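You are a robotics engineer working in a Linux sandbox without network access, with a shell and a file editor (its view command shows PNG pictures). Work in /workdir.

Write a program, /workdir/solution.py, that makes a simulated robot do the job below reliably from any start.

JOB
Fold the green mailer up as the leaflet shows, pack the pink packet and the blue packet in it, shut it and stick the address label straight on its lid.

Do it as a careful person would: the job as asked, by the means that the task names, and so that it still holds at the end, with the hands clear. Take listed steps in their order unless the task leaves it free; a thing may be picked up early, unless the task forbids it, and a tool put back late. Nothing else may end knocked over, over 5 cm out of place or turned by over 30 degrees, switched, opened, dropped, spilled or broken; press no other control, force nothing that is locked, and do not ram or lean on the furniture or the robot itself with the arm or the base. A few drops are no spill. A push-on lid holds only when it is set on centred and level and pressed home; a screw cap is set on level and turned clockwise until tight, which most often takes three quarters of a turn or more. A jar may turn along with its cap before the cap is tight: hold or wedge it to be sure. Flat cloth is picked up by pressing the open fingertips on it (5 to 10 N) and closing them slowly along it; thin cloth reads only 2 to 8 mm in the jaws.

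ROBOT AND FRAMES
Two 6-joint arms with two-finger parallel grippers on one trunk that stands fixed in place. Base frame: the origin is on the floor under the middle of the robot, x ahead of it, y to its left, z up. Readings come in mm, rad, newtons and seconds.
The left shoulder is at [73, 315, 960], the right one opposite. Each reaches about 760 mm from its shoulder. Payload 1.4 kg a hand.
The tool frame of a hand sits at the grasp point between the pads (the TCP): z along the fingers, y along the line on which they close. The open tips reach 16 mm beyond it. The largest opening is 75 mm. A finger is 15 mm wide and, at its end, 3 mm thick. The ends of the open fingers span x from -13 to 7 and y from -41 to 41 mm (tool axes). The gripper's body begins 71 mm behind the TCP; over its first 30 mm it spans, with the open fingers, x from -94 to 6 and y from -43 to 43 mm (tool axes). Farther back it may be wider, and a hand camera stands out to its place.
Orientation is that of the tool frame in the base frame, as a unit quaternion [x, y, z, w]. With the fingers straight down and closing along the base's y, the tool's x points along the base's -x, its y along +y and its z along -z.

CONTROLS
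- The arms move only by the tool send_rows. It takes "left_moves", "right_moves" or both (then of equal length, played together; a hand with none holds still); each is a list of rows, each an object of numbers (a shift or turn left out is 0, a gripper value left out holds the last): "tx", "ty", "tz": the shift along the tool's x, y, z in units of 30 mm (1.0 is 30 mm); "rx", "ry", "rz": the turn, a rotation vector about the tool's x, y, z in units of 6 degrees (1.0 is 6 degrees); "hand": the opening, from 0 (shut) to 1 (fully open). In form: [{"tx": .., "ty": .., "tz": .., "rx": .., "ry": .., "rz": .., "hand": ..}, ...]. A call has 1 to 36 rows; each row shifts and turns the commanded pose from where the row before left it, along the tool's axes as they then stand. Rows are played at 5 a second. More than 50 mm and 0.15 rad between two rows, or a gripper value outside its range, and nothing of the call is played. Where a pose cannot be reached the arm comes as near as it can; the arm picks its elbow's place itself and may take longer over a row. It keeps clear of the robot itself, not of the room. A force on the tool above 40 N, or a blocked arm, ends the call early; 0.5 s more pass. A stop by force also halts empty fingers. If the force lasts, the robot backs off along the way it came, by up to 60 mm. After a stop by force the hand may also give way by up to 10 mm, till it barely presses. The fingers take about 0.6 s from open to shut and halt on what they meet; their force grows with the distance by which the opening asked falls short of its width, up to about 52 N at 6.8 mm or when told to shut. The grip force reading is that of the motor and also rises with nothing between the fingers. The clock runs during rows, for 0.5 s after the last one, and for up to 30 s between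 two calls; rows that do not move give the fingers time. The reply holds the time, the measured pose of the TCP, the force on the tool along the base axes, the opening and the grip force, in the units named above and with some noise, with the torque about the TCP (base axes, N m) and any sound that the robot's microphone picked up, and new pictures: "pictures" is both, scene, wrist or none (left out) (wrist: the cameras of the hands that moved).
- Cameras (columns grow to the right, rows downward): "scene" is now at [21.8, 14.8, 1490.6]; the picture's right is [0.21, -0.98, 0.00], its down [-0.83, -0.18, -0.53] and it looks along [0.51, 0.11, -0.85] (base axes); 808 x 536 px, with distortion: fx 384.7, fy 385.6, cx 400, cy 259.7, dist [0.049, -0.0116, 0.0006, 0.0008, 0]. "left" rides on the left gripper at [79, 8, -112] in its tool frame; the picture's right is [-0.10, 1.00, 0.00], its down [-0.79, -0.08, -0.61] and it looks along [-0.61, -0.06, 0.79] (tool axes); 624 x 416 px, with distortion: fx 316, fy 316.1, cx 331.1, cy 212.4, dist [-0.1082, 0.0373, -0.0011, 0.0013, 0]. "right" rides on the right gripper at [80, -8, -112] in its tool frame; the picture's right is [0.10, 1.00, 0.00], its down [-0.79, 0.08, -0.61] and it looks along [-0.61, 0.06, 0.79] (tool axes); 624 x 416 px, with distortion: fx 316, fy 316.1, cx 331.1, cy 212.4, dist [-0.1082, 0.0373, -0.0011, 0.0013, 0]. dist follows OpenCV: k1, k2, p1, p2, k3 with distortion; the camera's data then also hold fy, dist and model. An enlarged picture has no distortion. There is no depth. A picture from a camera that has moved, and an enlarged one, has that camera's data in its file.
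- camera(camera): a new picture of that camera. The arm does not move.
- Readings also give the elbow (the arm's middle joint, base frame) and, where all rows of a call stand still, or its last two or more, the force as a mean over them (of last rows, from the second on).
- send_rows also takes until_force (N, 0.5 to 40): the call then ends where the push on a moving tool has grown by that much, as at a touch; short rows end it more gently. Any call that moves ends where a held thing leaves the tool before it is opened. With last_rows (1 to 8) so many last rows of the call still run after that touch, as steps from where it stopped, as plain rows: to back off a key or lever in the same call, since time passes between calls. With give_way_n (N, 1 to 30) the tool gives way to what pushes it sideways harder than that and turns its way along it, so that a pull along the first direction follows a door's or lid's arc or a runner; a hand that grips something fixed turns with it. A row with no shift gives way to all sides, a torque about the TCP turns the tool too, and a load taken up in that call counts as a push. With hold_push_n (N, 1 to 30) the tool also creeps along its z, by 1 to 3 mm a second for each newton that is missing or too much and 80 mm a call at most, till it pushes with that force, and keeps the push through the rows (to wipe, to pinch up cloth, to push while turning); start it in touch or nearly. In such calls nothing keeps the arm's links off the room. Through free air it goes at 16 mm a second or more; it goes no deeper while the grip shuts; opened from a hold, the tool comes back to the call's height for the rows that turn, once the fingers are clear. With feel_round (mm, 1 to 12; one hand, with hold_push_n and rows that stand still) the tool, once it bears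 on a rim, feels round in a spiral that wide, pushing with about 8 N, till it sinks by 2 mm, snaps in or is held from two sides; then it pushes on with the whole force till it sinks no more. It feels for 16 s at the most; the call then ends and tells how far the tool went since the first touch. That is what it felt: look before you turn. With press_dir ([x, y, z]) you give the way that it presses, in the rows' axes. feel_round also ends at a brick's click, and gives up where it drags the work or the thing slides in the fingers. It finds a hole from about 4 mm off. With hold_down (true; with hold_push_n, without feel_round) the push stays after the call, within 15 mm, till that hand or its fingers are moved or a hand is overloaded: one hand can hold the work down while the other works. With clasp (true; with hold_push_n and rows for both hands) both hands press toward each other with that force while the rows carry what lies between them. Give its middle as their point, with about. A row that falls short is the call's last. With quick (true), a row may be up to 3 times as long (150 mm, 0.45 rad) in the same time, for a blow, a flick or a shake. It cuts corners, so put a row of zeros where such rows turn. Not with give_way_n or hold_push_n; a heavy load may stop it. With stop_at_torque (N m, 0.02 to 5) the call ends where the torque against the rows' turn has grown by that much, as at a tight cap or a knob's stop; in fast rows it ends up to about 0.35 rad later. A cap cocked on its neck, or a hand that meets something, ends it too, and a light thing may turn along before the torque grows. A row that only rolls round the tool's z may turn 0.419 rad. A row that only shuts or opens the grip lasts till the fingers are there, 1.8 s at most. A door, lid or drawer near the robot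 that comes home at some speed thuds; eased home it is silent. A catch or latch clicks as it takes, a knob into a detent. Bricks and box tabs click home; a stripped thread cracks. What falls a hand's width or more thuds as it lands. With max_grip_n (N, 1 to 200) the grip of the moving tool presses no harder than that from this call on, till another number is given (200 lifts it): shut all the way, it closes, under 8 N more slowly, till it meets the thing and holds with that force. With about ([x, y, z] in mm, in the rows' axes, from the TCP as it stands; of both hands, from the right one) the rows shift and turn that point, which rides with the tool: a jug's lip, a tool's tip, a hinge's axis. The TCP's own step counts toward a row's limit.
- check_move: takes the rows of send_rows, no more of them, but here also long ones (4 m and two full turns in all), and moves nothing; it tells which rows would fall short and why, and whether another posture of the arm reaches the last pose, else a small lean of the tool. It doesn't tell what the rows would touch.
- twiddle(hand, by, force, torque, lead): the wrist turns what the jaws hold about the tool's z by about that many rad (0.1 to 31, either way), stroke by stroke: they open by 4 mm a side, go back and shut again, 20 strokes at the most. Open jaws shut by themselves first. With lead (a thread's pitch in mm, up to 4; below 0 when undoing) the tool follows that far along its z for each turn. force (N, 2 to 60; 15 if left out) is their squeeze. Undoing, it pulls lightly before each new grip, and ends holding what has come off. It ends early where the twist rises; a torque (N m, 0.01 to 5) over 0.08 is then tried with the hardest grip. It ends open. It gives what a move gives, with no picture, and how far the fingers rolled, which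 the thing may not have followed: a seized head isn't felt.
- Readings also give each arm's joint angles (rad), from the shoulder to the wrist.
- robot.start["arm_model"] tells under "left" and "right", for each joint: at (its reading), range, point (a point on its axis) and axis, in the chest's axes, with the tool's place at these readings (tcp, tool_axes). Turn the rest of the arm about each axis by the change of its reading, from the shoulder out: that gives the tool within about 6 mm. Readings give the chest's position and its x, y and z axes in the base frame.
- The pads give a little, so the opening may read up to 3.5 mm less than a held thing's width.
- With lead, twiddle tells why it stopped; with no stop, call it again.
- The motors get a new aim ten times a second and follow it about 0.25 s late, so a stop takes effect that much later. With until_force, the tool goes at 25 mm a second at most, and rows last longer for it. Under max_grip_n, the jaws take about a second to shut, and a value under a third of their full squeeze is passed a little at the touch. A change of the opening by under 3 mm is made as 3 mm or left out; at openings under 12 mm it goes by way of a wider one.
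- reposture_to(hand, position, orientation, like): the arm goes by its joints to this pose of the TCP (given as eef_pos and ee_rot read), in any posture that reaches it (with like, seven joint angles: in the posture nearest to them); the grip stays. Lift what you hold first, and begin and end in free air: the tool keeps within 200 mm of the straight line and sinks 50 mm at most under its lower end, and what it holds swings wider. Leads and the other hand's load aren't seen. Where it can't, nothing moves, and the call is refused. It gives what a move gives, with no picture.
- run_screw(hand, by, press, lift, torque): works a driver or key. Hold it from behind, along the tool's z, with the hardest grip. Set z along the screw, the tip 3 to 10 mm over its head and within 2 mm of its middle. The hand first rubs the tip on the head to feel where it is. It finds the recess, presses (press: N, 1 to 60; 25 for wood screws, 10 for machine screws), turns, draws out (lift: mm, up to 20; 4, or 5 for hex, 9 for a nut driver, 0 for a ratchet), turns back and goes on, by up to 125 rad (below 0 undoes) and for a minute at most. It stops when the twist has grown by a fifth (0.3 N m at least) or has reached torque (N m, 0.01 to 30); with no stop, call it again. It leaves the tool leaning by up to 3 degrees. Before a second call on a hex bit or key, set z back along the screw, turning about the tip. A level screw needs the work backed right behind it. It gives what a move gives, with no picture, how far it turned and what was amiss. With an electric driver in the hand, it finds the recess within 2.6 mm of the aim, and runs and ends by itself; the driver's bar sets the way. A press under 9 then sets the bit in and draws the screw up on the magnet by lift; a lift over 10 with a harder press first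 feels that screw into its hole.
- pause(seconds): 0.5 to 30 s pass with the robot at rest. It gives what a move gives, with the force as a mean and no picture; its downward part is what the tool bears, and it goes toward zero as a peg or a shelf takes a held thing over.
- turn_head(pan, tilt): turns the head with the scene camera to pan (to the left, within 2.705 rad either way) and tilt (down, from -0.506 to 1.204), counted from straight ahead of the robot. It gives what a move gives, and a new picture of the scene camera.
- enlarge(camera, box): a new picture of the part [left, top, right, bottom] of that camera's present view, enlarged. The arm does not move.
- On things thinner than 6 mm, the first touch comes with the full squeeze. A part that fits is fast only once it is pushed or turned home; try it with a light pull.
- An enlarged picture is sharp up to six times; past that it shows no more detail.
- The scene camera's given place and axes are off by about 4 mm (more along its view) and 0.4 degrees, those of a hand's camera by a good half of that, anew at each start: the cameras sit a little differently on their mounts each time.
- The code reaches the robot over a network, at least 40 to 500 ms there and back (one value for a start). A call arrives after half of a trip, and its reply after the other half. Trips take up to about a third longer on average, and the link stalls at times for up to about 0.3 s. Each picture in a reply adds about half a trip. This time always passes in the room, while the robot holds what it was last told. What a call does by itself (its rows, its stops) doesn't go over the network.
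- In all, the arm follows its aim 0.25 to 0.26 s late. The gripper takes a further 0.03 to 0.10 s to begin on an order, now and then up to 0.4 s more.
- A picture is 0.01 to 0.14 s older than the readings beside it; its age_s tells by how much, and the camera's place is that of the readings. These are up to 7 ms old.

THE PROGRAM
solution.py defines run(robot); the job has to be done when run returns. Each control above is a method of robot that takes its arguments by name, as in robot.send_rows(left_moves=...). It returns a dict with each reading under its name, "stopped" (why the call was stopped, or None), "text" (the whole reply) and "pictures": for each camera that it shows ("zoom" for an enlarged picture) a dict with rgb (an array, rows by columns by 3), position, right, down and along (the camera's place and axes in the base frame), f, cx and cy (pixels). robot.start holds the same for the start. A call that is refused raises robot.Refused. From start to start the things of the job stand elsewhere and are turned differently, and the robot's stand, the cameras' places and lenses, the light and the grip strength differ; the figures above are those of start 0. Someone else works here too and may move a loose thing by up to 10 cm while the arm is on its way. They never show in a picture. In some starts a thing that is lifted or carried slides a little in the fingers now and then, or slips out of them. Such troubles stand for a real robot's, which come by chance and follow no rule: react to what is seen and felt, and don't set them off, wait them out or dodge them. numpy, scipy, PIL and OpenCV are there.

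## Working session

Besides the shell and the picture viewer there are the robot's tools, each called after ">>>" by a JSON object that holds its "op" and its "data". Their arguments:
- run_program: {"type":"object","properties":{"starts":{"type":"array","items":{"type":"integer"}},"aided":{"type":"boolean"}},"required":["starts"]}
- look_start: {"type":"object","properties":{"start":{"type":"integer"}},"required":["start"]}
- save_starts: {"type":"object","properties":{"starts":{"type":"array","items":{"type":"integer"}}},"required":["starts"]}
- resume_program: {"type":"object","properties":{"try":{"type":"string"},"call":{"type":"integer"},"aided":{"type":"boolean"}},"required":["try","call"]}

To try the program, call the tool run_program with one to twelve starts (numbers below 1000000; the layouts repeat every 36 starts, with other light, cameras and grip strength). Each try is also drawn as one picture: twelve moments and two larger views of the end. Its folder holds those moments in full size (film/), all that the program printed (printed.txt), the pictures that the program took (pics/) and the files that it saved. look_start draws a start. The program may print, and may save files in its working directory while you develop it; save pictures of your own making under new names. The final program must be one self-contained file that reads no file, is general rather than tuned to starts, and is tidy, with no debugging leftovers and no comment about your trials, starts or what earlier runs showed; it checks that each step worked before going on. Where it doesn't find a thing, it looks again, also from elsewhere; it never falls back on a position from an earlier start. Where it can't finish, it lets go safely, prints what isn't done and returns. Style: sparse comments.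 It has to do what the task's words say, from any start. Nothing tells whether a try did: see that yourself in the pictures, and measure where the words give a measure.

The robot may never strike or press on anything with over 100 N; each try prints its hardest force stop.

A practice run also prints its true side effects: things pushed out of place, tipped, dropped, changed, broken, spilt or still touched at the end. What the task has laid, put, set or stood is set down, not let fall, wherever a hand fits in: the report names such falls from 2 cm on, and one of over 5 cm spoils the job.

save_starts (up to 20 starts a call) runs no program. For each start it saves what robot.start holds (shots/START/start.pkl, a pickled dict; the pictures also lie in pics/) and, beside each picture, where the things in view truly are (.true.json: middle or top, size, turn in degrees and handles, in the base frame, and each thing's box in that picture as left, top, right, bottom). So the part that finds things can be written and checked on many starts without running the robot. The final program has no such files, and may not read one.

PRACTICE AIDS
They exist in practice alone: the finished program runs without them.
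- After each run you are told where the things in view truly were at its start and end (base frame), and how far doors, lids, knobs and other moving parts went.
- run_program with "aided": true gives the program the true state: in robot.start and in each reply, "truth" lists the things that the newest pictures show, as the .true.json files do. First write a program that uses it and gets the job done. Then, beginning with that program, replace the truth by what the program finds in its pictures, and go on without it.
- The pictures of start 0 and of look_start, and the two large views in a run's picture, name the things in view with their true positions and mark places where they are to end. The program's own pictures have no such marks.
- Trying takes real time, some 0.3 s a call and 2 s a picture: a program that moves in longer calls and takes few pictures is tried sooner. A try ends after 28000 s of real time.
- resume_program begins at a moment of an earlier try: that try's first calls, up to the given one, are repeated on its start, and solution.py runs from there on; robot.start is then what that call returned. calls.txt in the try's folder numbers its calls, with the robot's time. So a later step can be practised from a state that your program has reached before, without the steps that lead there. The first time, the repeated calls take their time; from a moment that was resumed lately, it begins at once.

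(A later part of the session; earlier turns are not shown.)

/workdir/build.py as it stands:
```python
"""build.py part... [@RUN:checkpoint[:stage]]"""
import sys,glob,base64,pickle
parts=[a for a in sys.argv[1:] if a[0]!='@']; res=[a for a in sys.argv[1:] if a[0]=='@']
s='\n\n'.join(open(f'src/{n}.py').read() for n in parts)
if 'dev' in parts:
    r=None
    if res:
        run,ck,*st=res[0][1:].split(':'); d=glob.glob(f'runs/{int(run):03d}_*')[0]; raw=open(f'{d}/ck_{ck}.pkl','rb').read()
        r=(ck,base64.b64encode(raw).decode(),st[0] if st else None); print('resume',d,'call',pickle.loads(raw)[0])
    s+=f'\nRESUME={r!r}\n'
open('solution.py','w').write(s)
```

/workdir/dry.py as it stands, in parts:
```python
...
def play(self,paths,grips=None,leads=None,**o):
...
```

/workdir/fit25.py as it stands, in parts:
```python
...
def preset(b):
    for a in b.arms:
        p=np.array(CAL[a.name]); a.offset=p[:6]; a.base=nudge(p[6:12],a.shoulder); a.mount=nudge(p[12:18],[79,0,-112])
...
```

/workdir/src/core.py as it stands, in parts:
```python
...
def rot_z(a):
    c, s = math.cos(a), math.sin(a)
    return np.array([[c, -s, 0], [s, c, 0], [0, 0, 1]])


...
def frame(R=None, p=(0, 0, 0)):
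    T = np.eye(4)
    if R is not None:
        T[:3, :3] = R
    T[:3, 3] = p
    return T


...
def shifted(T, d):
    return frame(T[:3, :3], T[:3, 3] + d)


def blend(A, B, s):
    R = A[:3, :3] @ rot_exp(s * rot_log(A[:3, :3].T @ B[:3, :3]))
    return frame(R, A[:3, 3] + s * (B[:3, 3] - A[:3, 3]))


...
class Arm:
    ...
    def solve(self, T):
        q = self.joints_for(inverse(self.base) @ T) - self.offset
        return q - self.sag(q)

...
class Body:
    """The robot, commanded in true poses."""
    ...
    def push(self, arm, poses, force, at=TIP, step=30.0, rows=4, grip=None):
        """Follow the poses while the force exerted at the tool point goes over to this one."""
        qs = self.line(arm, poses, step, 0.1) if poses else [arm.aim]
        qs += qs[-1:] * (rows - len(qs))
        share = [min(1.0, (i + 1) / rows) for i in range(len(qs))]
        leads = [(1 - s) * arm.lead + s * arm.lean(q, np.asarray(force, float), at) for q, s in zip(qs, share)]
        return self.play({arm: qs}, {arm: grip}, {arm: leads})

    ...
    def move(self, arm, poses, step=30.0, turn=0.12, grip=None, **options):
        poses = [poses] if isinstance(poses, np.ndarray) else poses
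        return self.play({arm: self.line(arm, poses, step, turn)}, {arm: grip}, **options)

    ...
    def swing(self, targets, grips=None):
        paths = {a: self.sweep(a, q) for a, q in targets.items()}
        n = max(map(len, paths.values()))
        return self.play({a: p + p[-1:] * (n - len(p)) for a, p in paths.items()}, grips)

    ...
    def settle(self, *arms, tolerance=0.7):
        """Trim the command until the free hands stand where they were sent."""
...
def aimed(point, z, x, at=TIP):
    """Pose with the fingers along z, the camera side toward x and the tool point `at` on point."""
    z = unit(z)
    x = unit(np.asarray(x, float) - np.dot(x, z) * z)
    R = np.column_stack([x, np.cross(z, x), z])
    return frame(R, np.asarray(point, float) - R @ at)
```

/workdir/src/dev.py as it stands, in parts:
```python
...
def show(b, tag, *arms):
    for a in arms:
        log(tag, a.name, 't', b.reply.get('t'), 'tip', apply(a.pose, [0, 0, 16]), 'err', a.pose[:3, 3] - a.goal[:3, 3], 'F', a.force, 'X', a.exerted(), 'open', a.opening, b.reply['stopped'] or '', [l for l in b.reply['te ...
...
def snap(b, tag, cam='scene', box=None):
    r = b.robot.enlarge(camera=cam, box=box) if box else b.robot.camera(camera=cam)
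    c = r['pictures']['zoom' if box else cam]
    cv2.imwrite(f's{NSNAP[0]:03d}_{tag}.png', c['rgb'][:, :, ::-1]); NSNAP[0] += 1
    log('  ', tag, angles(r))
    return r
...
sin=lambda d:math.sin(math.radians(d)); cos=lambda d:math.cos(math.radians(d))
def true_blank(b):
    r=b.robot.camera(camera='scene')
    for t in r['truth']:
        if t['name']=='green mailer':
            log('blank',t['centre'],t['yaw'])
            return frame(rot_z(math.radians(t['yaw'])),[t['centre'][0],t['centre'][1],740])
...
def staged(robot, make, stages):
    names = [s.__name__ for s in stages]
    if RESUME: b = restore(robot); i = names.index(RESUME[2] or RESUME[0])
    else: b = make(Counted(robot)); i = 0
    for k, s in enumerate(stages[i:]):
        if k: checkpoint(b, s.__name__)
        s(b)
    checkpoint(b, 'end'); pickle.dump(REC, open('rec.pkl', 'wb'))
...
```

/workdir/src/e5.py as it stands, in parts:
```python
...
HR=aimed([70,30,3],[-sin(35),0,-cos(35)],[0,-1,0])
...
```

```bash
cd /workdir && cat > src/e7.py <<'EOF'
def make(robot):
    b=Body(robot); preset(b); b.angles={}; return b
def both(b,TL,TR,n): b.play({a:[a.solve(blend(a.goal,T,(i+1)/n)) for i in range(n)] for a,T in zip(b.arms,(TL,TR))})
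def along(heading,pitch):
    """fingers' direction and camera side for a hand pitched toward heading (mailer frame, 0=+u)"""
    return [cos(heading)*sin(pitch),sin(heading)*sin(pitch),-cos(pitch)],[-cos(heading),-sin(heading),0]
def drag(b):
    L,R=b.arms
    HL=aimed([-70,30,3],[sin(35),0,-cos(35)],[0,-1,0]); HR=aimed([70,30,3],[-sin(35),0,-cos(35)],[0,-1,0])
    b.B=B=frame(rot_z(-math.pi/2),[390,-8.6,740])
    b.swing({L:L.solve(shifted(B@HL,[0,0,60])),R:R.solve(shifted(B@HR,[0,0,60]))},{L:0,R:0})
    both(b,shifted(B@HL,[0,0,-12]),shifted(B@HR,[0,0,-12]),8)
    B2=shifted(B,[50,0,0])
    both(b,shifted(B2@HL,[0,0,-12]),shifted(B2@HR,[0,0,-12]),8)
    both(b,shifted(B2@HL,[0,0,80]),shifted(B2@HR,[0,0,80]),8)
    b.B=shifted(B,[25,0,0]); b.B=true_blank(b)
def pin(b,a,H,force):
    b.swing({a:a.solve(shifted(H,[0,0,45]))},{a:0}); b.move(a,shifted(H,[0,0,4])); b.settle(a)
    b.push(a,[H],[0,0,-force]); show(b,'pin',a)
def unpin(b,a,up=60):
    b.push(a,[],[0,0,0],rows=3); b.move(a,shifted(a.goal,[0,0,up]))
def base_lift(b):
    L,R=b.arms; B=b.B; P=[1,21,14.5]
    E=lambda v,w,t:B@aimed([22,v,w],[0,sin(t),-cos(t)],[1,0,0],P)
    b.swing({R:R.solve(E(-134,50,0))},{R:40/75})
    pin(b,L,B@aimed([22,100,3],*along(15,42)),14)
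    for N,top,step in((5,26,2),):
        b.move(R,E(-132,8,2)); b.settle(R); b.push(R,[E(-130,0,2)],[0,0,-1.5],P)
        b.push(R,[E(-122,0,2)],[N,0,-1.5],P); show(b,'in',R)
        def A(a): return E(59-118*cos(a)-63*cos(1.33*a),118*sin(a)+63*sin(1.33*a),2-a*.6)
        for a0,a1 in((0,8),(8,16),(16,22),(22,28)):
            b.push(R,[A(a) for a in np.arange(a0+1,a1+.1,1)],[N*cos(a1),0,1.2-N*sin(a1)],P); show(b,'up',R); snap(b,'up','right')
        b.push(R,[A(a) for a in(24,20,16,12)],[1,0,0],P); b.push(R,[E(-140,40,0)],[0,0,0],P); snap(b,'off','right')
    unpin(b,L); snap(b,'free')
def run(robot): staged(robot,make,[drag,base_lift])
EOF
python3 build.py core blank dev cal25 e7 && python3 dry.py pin up
```

```text
== base_lift: slackL=0.18(4) slackR=0.38(4) table=27(l.finger+1) hands=114(finger-1/finger-1) plate=149(r.camera)
pin: slackR=0.80(4) table=21(l.camera) plate=92(r.finger+1) hands=31(fore/body) slackL=0.72(4) [l.finger+1~back:-2] [l.finger-1~back:-2]
in: slackR=0.88(4) table=21(l.camera) plate=92(r.finger+1) hands=34(body/finger-1) [l.finger+1~back:-2] [l.finger-1~back:-2] [r.finger+1~front:-3] [r.finger-1~front:-0]
up: slackR=0.89(4) table=21(l.camera) plate=106(r.finger+1) hands=22(fore/body) [l.finger+1~back:-2] [l.finger-1~back:-2]
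up: slackR=0.71(4) table=21(l.camera) plate=112(r.finger+1) hands=2(fore/body) [l.finger+1~back:-2] [l.finger-1~back:-2]
up: slackR=0.57(4) table=21(l.camera) plate=123(r.finger+1) hands=-13(fore/body) [l.finger+1~back:-2] [l.finger-1~back:-2]
up: slackR=0.42(4) table=21(l.camera) plate=136(r.finger+1) hands=-21(fore/body) [l.finger+1~back:-2] [l.finger-1~back:-2]
== end: slackR=0.50(4) table=21(l.camera) plate=86(r.finger+1) hands=-14(fore/body) slackL=0.86(3)
```

View /workdir/tmp/a.png

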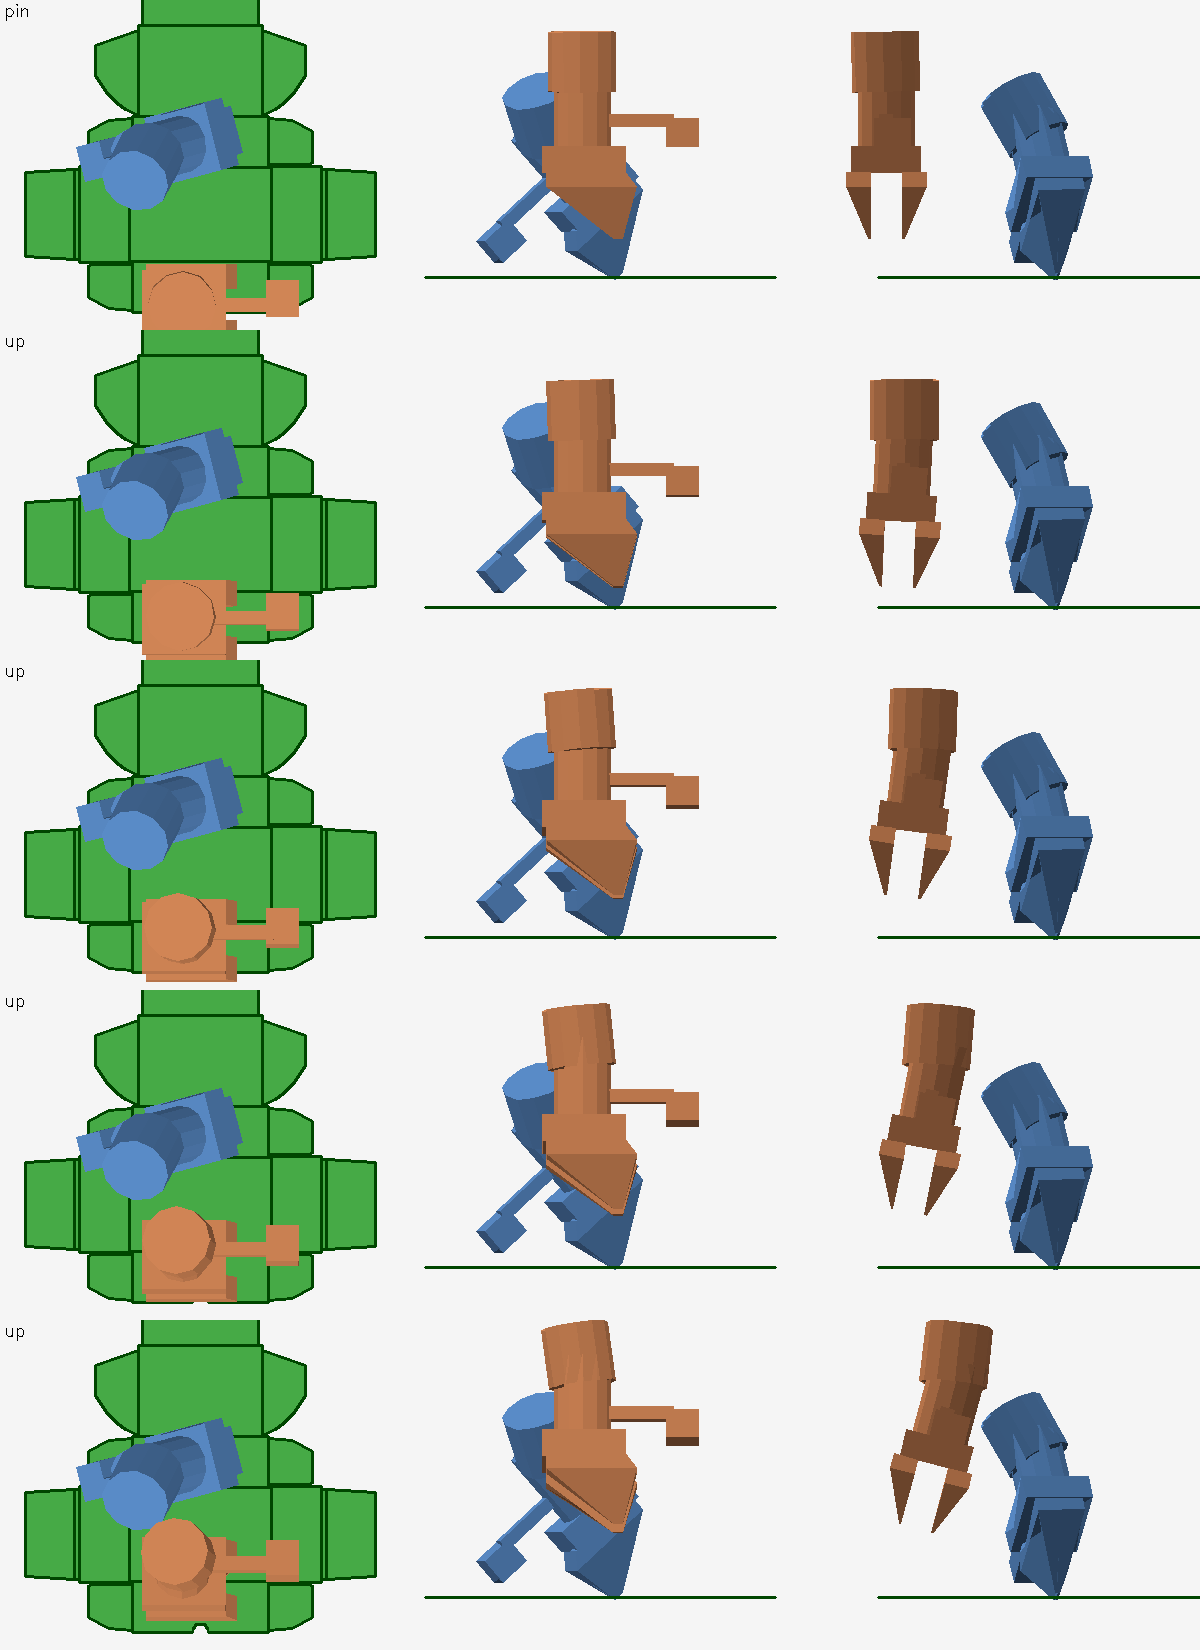

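```bash
cd /workdir && ls && ls src && cat src/core.py
```

```text
build.py
calib0.py
calib1.py
calib2.py
calib3.py
calib4.py
calib5.py
dry.py
fit25.py
gen_cal.py
kin.py
last.sh
mont.py
pics
rect.py
runs
shots
solution.py
src
start0
stiff.py
summ.py
tmp
blank.py
cal25.py
core.py
dev.py
e1.py
e2.py
e3.py
e4.py
e5.py
e6.py
e7.py
t0.py
import math

import cv2
import numpy as np
from scipy.optimize import least_squares
from scipy.spatial.transform import Rotation

TABLE = 740.0
DOWN = np.diag([-1.0, 1.0, -1.0])
Q_LOW = np.array([-2.58, -1.535, 0.035, -1.535, 0.035, -2.059])
Q_HIGH = np.array([3.01, 2.059, 3.054, 1.535, 3.106, 2.059])
LAG = np.radians([0.17, 0.5, 0.36, 0.23, 0.34, 0.3])
STIFFNESS = np.array([80.0, 80.0, 80.0, 10.0, 10.0, 10.0])
FLEX = np.radians([0.04, 0.04, 0.04, 0.33, 0.35, 0.1])
TIP = np.array([1.0, 0.0, 14.5])


class Failed(Exception):
    pass


def unit(v):
    v = np.asarray(v, float)
    return v / np.linalg.norm(v, axis=-1, keepdims=True)


def rot_x(a):
    c, s = math.cos(a), math.sin(a)
    return np.array([[1, 0, 0], [0, c, -s], [0, s, c]])


def rot_y(a):
    c, s = math.cos(a), math.sin(a)
    return np.array([[c, 0, s], [0, 1, 0], [-s, 0, c]])


def rot_z(a):
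    c, s = math.cos(a), math.sin(a)
    return np.array([[c, -s, 0], [s, c, 0], [0, 0, 1]])


def rot_exp(v):
    return cv2.Rodrigues(np.asarray(v, float))[0]


def rot_log(R):
    return Rotation.from_matrix(R).as_rotvec()


def frame(R=None, p=(0, 0, 0)):
    T = np.eye(4)
    if R is not None:
        T[:3, :3] = R
    T[:3, 3] = p
    return T


def inverse(T):
    return frame(T[:3, :3].T, -T[:3, :3].T @ T[:3, 3])


def apply(T, p):
    return np.asarray(p, float) @ T[:3, :3].T + T[:3, 3]


def nudge(x, about=(0, 0, 0)):
    R = rot_exp(x[3:6])
    return frame(R, x[:3] + np.asarray(about) - R @ about)


def shifted(T, d):
    return frame(T[:3, :3], T[:3, 3] + d)


def blend(A, B, s):
    R = A[:3, :3] @ rot_exp(s * rot_log(A[:3, :3].T @ B[:3, :3]))
    return frame(R, A[:3, 3] + s * (B[:3, 3] - A[:3, 3]))


def gap(A, B):
    c = (np.trace(A[:3, :3].T @ B[:3, :3]) - 1) / 2
    return np.linalg.norm(B[:3, 3] - A[:3, 3]), math.acos(min(1.0, max(-1.0, c)))


def wrap(a):
    return (a + math.pi) % (2 * math.pi) - math.pi


def attitude(yaw=0.0, pitch=0.0, roll=0.0):
    """Fingers down at zero; pitch swings them along the heading, roll to its left (degrees)."""
    return rot_z(math.radians(yaw)) @ rot_y(-math.radians(pitch)) @ rot_x(math.radians(roll)) @ DOWN


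class Arm:
    """Kinematics of one arm, with the errors between its readings and its true pose."""

    def __init__(self, name):
        self.name = name
        self.side = 1 if name == "left" else -1
        self.shoulder = np.array([60.0, 300.0 * self.side, 960.0])
        self.offset = np.zeros(6)
        self.base = np.eye(4)
        self.mount = np.eye(4)
        self.trim = np.zeros(6)
        self.way = np.zeros(6)
        self.lead = np.zeros(6)
        self.grip = 1.0
        self.q = self.aim = self.sent = None

    def links(self, q):
        s = self.side
        yaw = rot_z(-s * q[0])
        shoulder = self.shoulder + yaw @ [20, 0, 0]
        elbow = shoulder + yaw @ rot_y(q[1]) @ [0, 0, 264]
        wrist = elbow + yaw @ rot_y(q[1] + q[2]) @ [-60, 0, 245]
        R = yaw @ rot_y(q[1] + q[2] + q[3] - math.pi)
        knuckle = wrist - 74 * R[:, 2]
        R = R @ rot_x(s * (q[4] - math.pi / 2)) @ rot_z(s * q[5]) @ DOWN
        return frame(R, knuckle + R @ [44, 0, 166.3]), np.array([shoulder, elbow, wrist, knuckle])

    def joints_for(self, T):
        s = self.side
        d = apply(T, [-44, 0, -166.3]) - self.shoulder
        heading = math.atan2(d[1], d[0])
        M = rot_z(-heading) @ T[:3, :3] @ DOWN
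        tilt = math.atan2(M[0, 2], M[2, 2])
        r = math.hypot(d[0], d[1]) - 20 + 74 * math.sin(tilt)
        z = d[2] + 74 * math.cos(tilt)
        reach, fore = math.hypot(r, z), math.hypot(245, 60)
        bend = math.acos(max(-1.0, min(1.0, (reach ** 2 - 264 ** 2 - fore ** 2) / (2 * 264 * fore))))
        q2 = math.atan2(r, z) - math.atan2(fore * math.sin(bend), 264 + fore * math.cos(bend))
        q3 = bend + math.atan2(60, 245)
        return np.array([-s * heading, q2, q3, tilt + math.pi - q2 - q3,
                         math.pi / 2 - s * math.asin(M[1, 2]), s * math.atan2(M[1, 0], M[1, 1])])

    def sag(self, q):
        T, (shoulder, elbow, wrist, knuckle) = self.links(q)
        out = np.array([math.cos(q[0]), -self.side * math.sin(q[0]), 0])
        mass = apply(T, [-35, 0, -105])
        lever = mass - knuckle
        weight = np.array([-lever[1], lever[0], 0]) * 0.00687
        turn = unit(np.cross([-out[1], out[0], 0], wrist - knuckle)) * self.side
        g = np.array([0, (5.5 * elbow + 16.5 * wrist + 3.4 * knuckle + 6.9 * mass - 32.3 * shoulder) @ out / 1000 + 1.4,
                      0, (5.6 * knuckle + 6.87 * mass - 12.47 * wrist) @ out / 1000,
                      weight @ turn, -self.side * weight @ T[:3, 2]])
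        return np.radians(g * [0, 0.04, 0, 0.33, 0.35, 0.1] + np.tanh(g / 0.03) * [0, 0, 0, 0.09, 0.05, 0.15])

    def true_pose(self, q, way=0.0):
        return self.base @ self.links(q + self.offset + self.sag(q) - [0.0023 * way, 0, 0, 0, 0, 0])[0]

    def solve(self, T):
        q = self.joints_for(inverse(self.base) @ T) - self.offset
        return q - self.sag(q)

    def levers(self, q, at=TIP):
        """Joint torques (N m) per newton at a tool point."""
        T, (shoulder, elbow, wrist, knuckle) = self.links(q)
        s, p = self.side, apply(T, at)
        across = np.array([s * math.sin(q[0]), math.cos(q[0]), 0])
        axes = [[0, 0, -s], across, across, across, s * unit(np.cross(across, wrist - knuckle)), -s * T[:3, 2]]
        return np.cross(axes, p - np.array([self.shoulder, shoulder, elbow, wrist, knuckle, knuckle])) / 1000

    def lean(self, q, force, at=TIP):
        """How far the command must lead the joints for the tool point to exert this force."""
        return self.levers(q, at) @ force * (1 / STIFFNESS + FLEX)

    def exerted(self, at=TIP):
        """The force that a tool point exerts, judged by how far the joints trail their command."""
        trail = (self.joints_for(self.sent) - self.q) / LAG
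        return np.linalg.lstsq(self.levers(self.q, at) / (STIFFNESS * LAG)[:, None], trail, rcond=None)[0]

    def slack(self, q):
        """Distance (rad) to the nearest joint limit or to the stretched elbow."""
        return min((q - Q_LOW).min(), (Q_HIGH - q).min(), q[2] - 0.4)

    @property
    def pose(self):
        return self.true_pose(self.q, self.way[0])

    @property
    def goal(self):
        return self.true_pose(self.aim)


class Body:
    """The robot, commanded in true poses."""

    def __init__(self, robot):
        self.robot = robot
        self.left, self.right = self.arms = Arm("left"), Arm("right")
        self.take(robot.start)
        for arm in self.arms:
            self.resync(arm)

    def take(self, reply):
        self.reply = reply
        for arm in self.arms:
            n = arm.name
            if n + "_eef_pos" not in reply:
                continue
            arm.read = frame(Rotation.from_quat(reply[n + "_ee_rot"]).as_matrix(), reply[n + "_eef_pos"])
            arm.q = np.array(reply[n + "_joint angles"])[[0, 1, 3, 4, 5, 6]]
            arm.force = np.array(reply.get(n + "_mean force", reply[n + "_wrist_force"]))
            arm.opening = reply[n + "_opening"]
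        return reply

    def resync(self, arm):
        arm.sent, arm.aim, arm.trim, arm.lead = arm.read.copy(), arm.q.copy(), np.zeros(6), np.zeros(6)

    def rows(self, arm, qs, grips, leads):
        out = []
        for q, grip, lead in zip(qs, grips, leads):
            arm.way = np.clip(arm.way + (q - arm.aim) / 0.004, -1, 1)
            arm.aim, arm.lead = q, lead
            T = arm.links(q + arm.trim + LAG * arm.way + lead)[0]
            step = inverse(arm.sent) @ T
            arm.sent = T
            values = np.r_[step[:3, 3] / 30, np.degrees(rot_log(step[:3, :3])) / 6]
            row = dict(zip(("tx", "ty", "tz", "rx", "ry", "rz"), values.tolist()))
            if grip is not None:
                row["hand"] = arm.grip = float(grip)
            out.append(row)
        return out

    def play(self, paths, grips=None, leads=None, **options):
        """Play joint paths of equal length, one per arm."""
        n = len(next(iter(paths.values())))
        grips = {a: g if np.ndim(g) else [g] * n for a, g in (grips or {}).items()}
        leads = {a: (leads or {}).get(a, [a.lead] * n) for a in paths}
        for i in range(0, n, 36):
            part = slice(i, i + 36)
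            moves = {a.name + "_moves": self.rows(a, qs[part], grips.get(a, [None] * n)[part], leads[a][part])
                     for a, qs in paths.items()}
            reply = self.take(self.robot.send_rows(**moves, **options))
            if reply["stopped"] or "out of reach" in reply["text"]:
                for arm in paths:
                    self.resync(arm)
                return False
        return True

    def push(self, arm, poses, force, at=TIP, step=30.0, rows=4, grip=None):
        """Follow the poses while the force exerted at the tool point goes over to this one."""
        qs = self.line(arm, poses, step, 0.1) if poses else [arm.aim]
        qs += qs[-1:] * (rows - len(qs))
        share = [min(1.0, (i + 1) / rows) for i in range(len(qs))]
        leads = [(1 - s) * arm.lead + s * arm.lean(q, np.asarray(force, float), at) for q, s in zip(qs, share)]
        return self.play({arm: qs}, {arm: grip}, {arm: leads})

    def line(self, arm, poses, step, turn):
        """Joint path through the poses in straight pieces."""
        out, last = [], arm.goal
        for T in poses:
            d, a = gap(last, T)
            n = max(1, math.ceil(max(d / step, a / turn)))
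            out += [arm.solve(blend(last, T, (i + 1) / n)) for i in range(n)]
            last = T
        if min(arm.slack(q) for q in out) < -0.02:
            raise Failed(f"the {arm.name} arm does not reach")
        return out

    def move(self, arm, poses, step=30.0, turn=0.12, grip=None, **options):
        poses = [poses] if isinstance(poses, np.ndarray) else poses
        return self.play({arm: self.line(arm, poses, step, turn)}, {arm: grip}, **options)

    def sweep(self, arm, q, start=None):
        """Joint path that is straight in joint space."""
        start = arm.aim if start is None else start
        n = max(1, math.ceil(np.abs(q - start).max() / 0.1))
        while True:
            qs = [start + (q - start) * i / n for i in range(n + 1)]
            poses = [arm.links(k)[0] for k in qs]
            if all(d < 38 and a < 0.115 for d, a in map(gap, poses, poses[1:])):
                return qs[1:]
            n += 1 + n // 6

    def swing(self, targets, grips=None):
        paths = {a: self.sweep(a, q) for a, q in targets.items()}
        n = max(map(len, paths.values()))
        return self.play({a: p + p[-1:] * (n - len(p)) for a, p in paths.items()}, grips)

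    def hold(self, arm, rows=1, grip=None, **options):
        return self.play({arm: [arm.aim] * rows}, {arm: grip}, **options)

    def settle(self, *arms, tolerance=0.7):
        """Trim the command until the free hands stand where they were sent."""
        for _ in range(3):
            late = [a for a in arms if gap(a.true_pose(a.q), a.goal)[0] > tolerance]
            if not late:
                break
            for arm in late:
                arm.trim = np.clip(arm.trim + 0.9 * (arm.aim - arm.q), -0.025, 0.025)
            self.play({a: [a.aim] for a in late})


def aimed(point, z, x, at=TIP):
    """Pose with the fingers along z, the camera side toward x and the tool point `at` on point."""
    z = unit(z)
    x = unit(np.asarray(x, float) - np.dot(x, z) * z)
    R = np.column_stack([x, np.cross(z, x), z])
    return frame(R, np.asarray(point, float) - R @ at)
```

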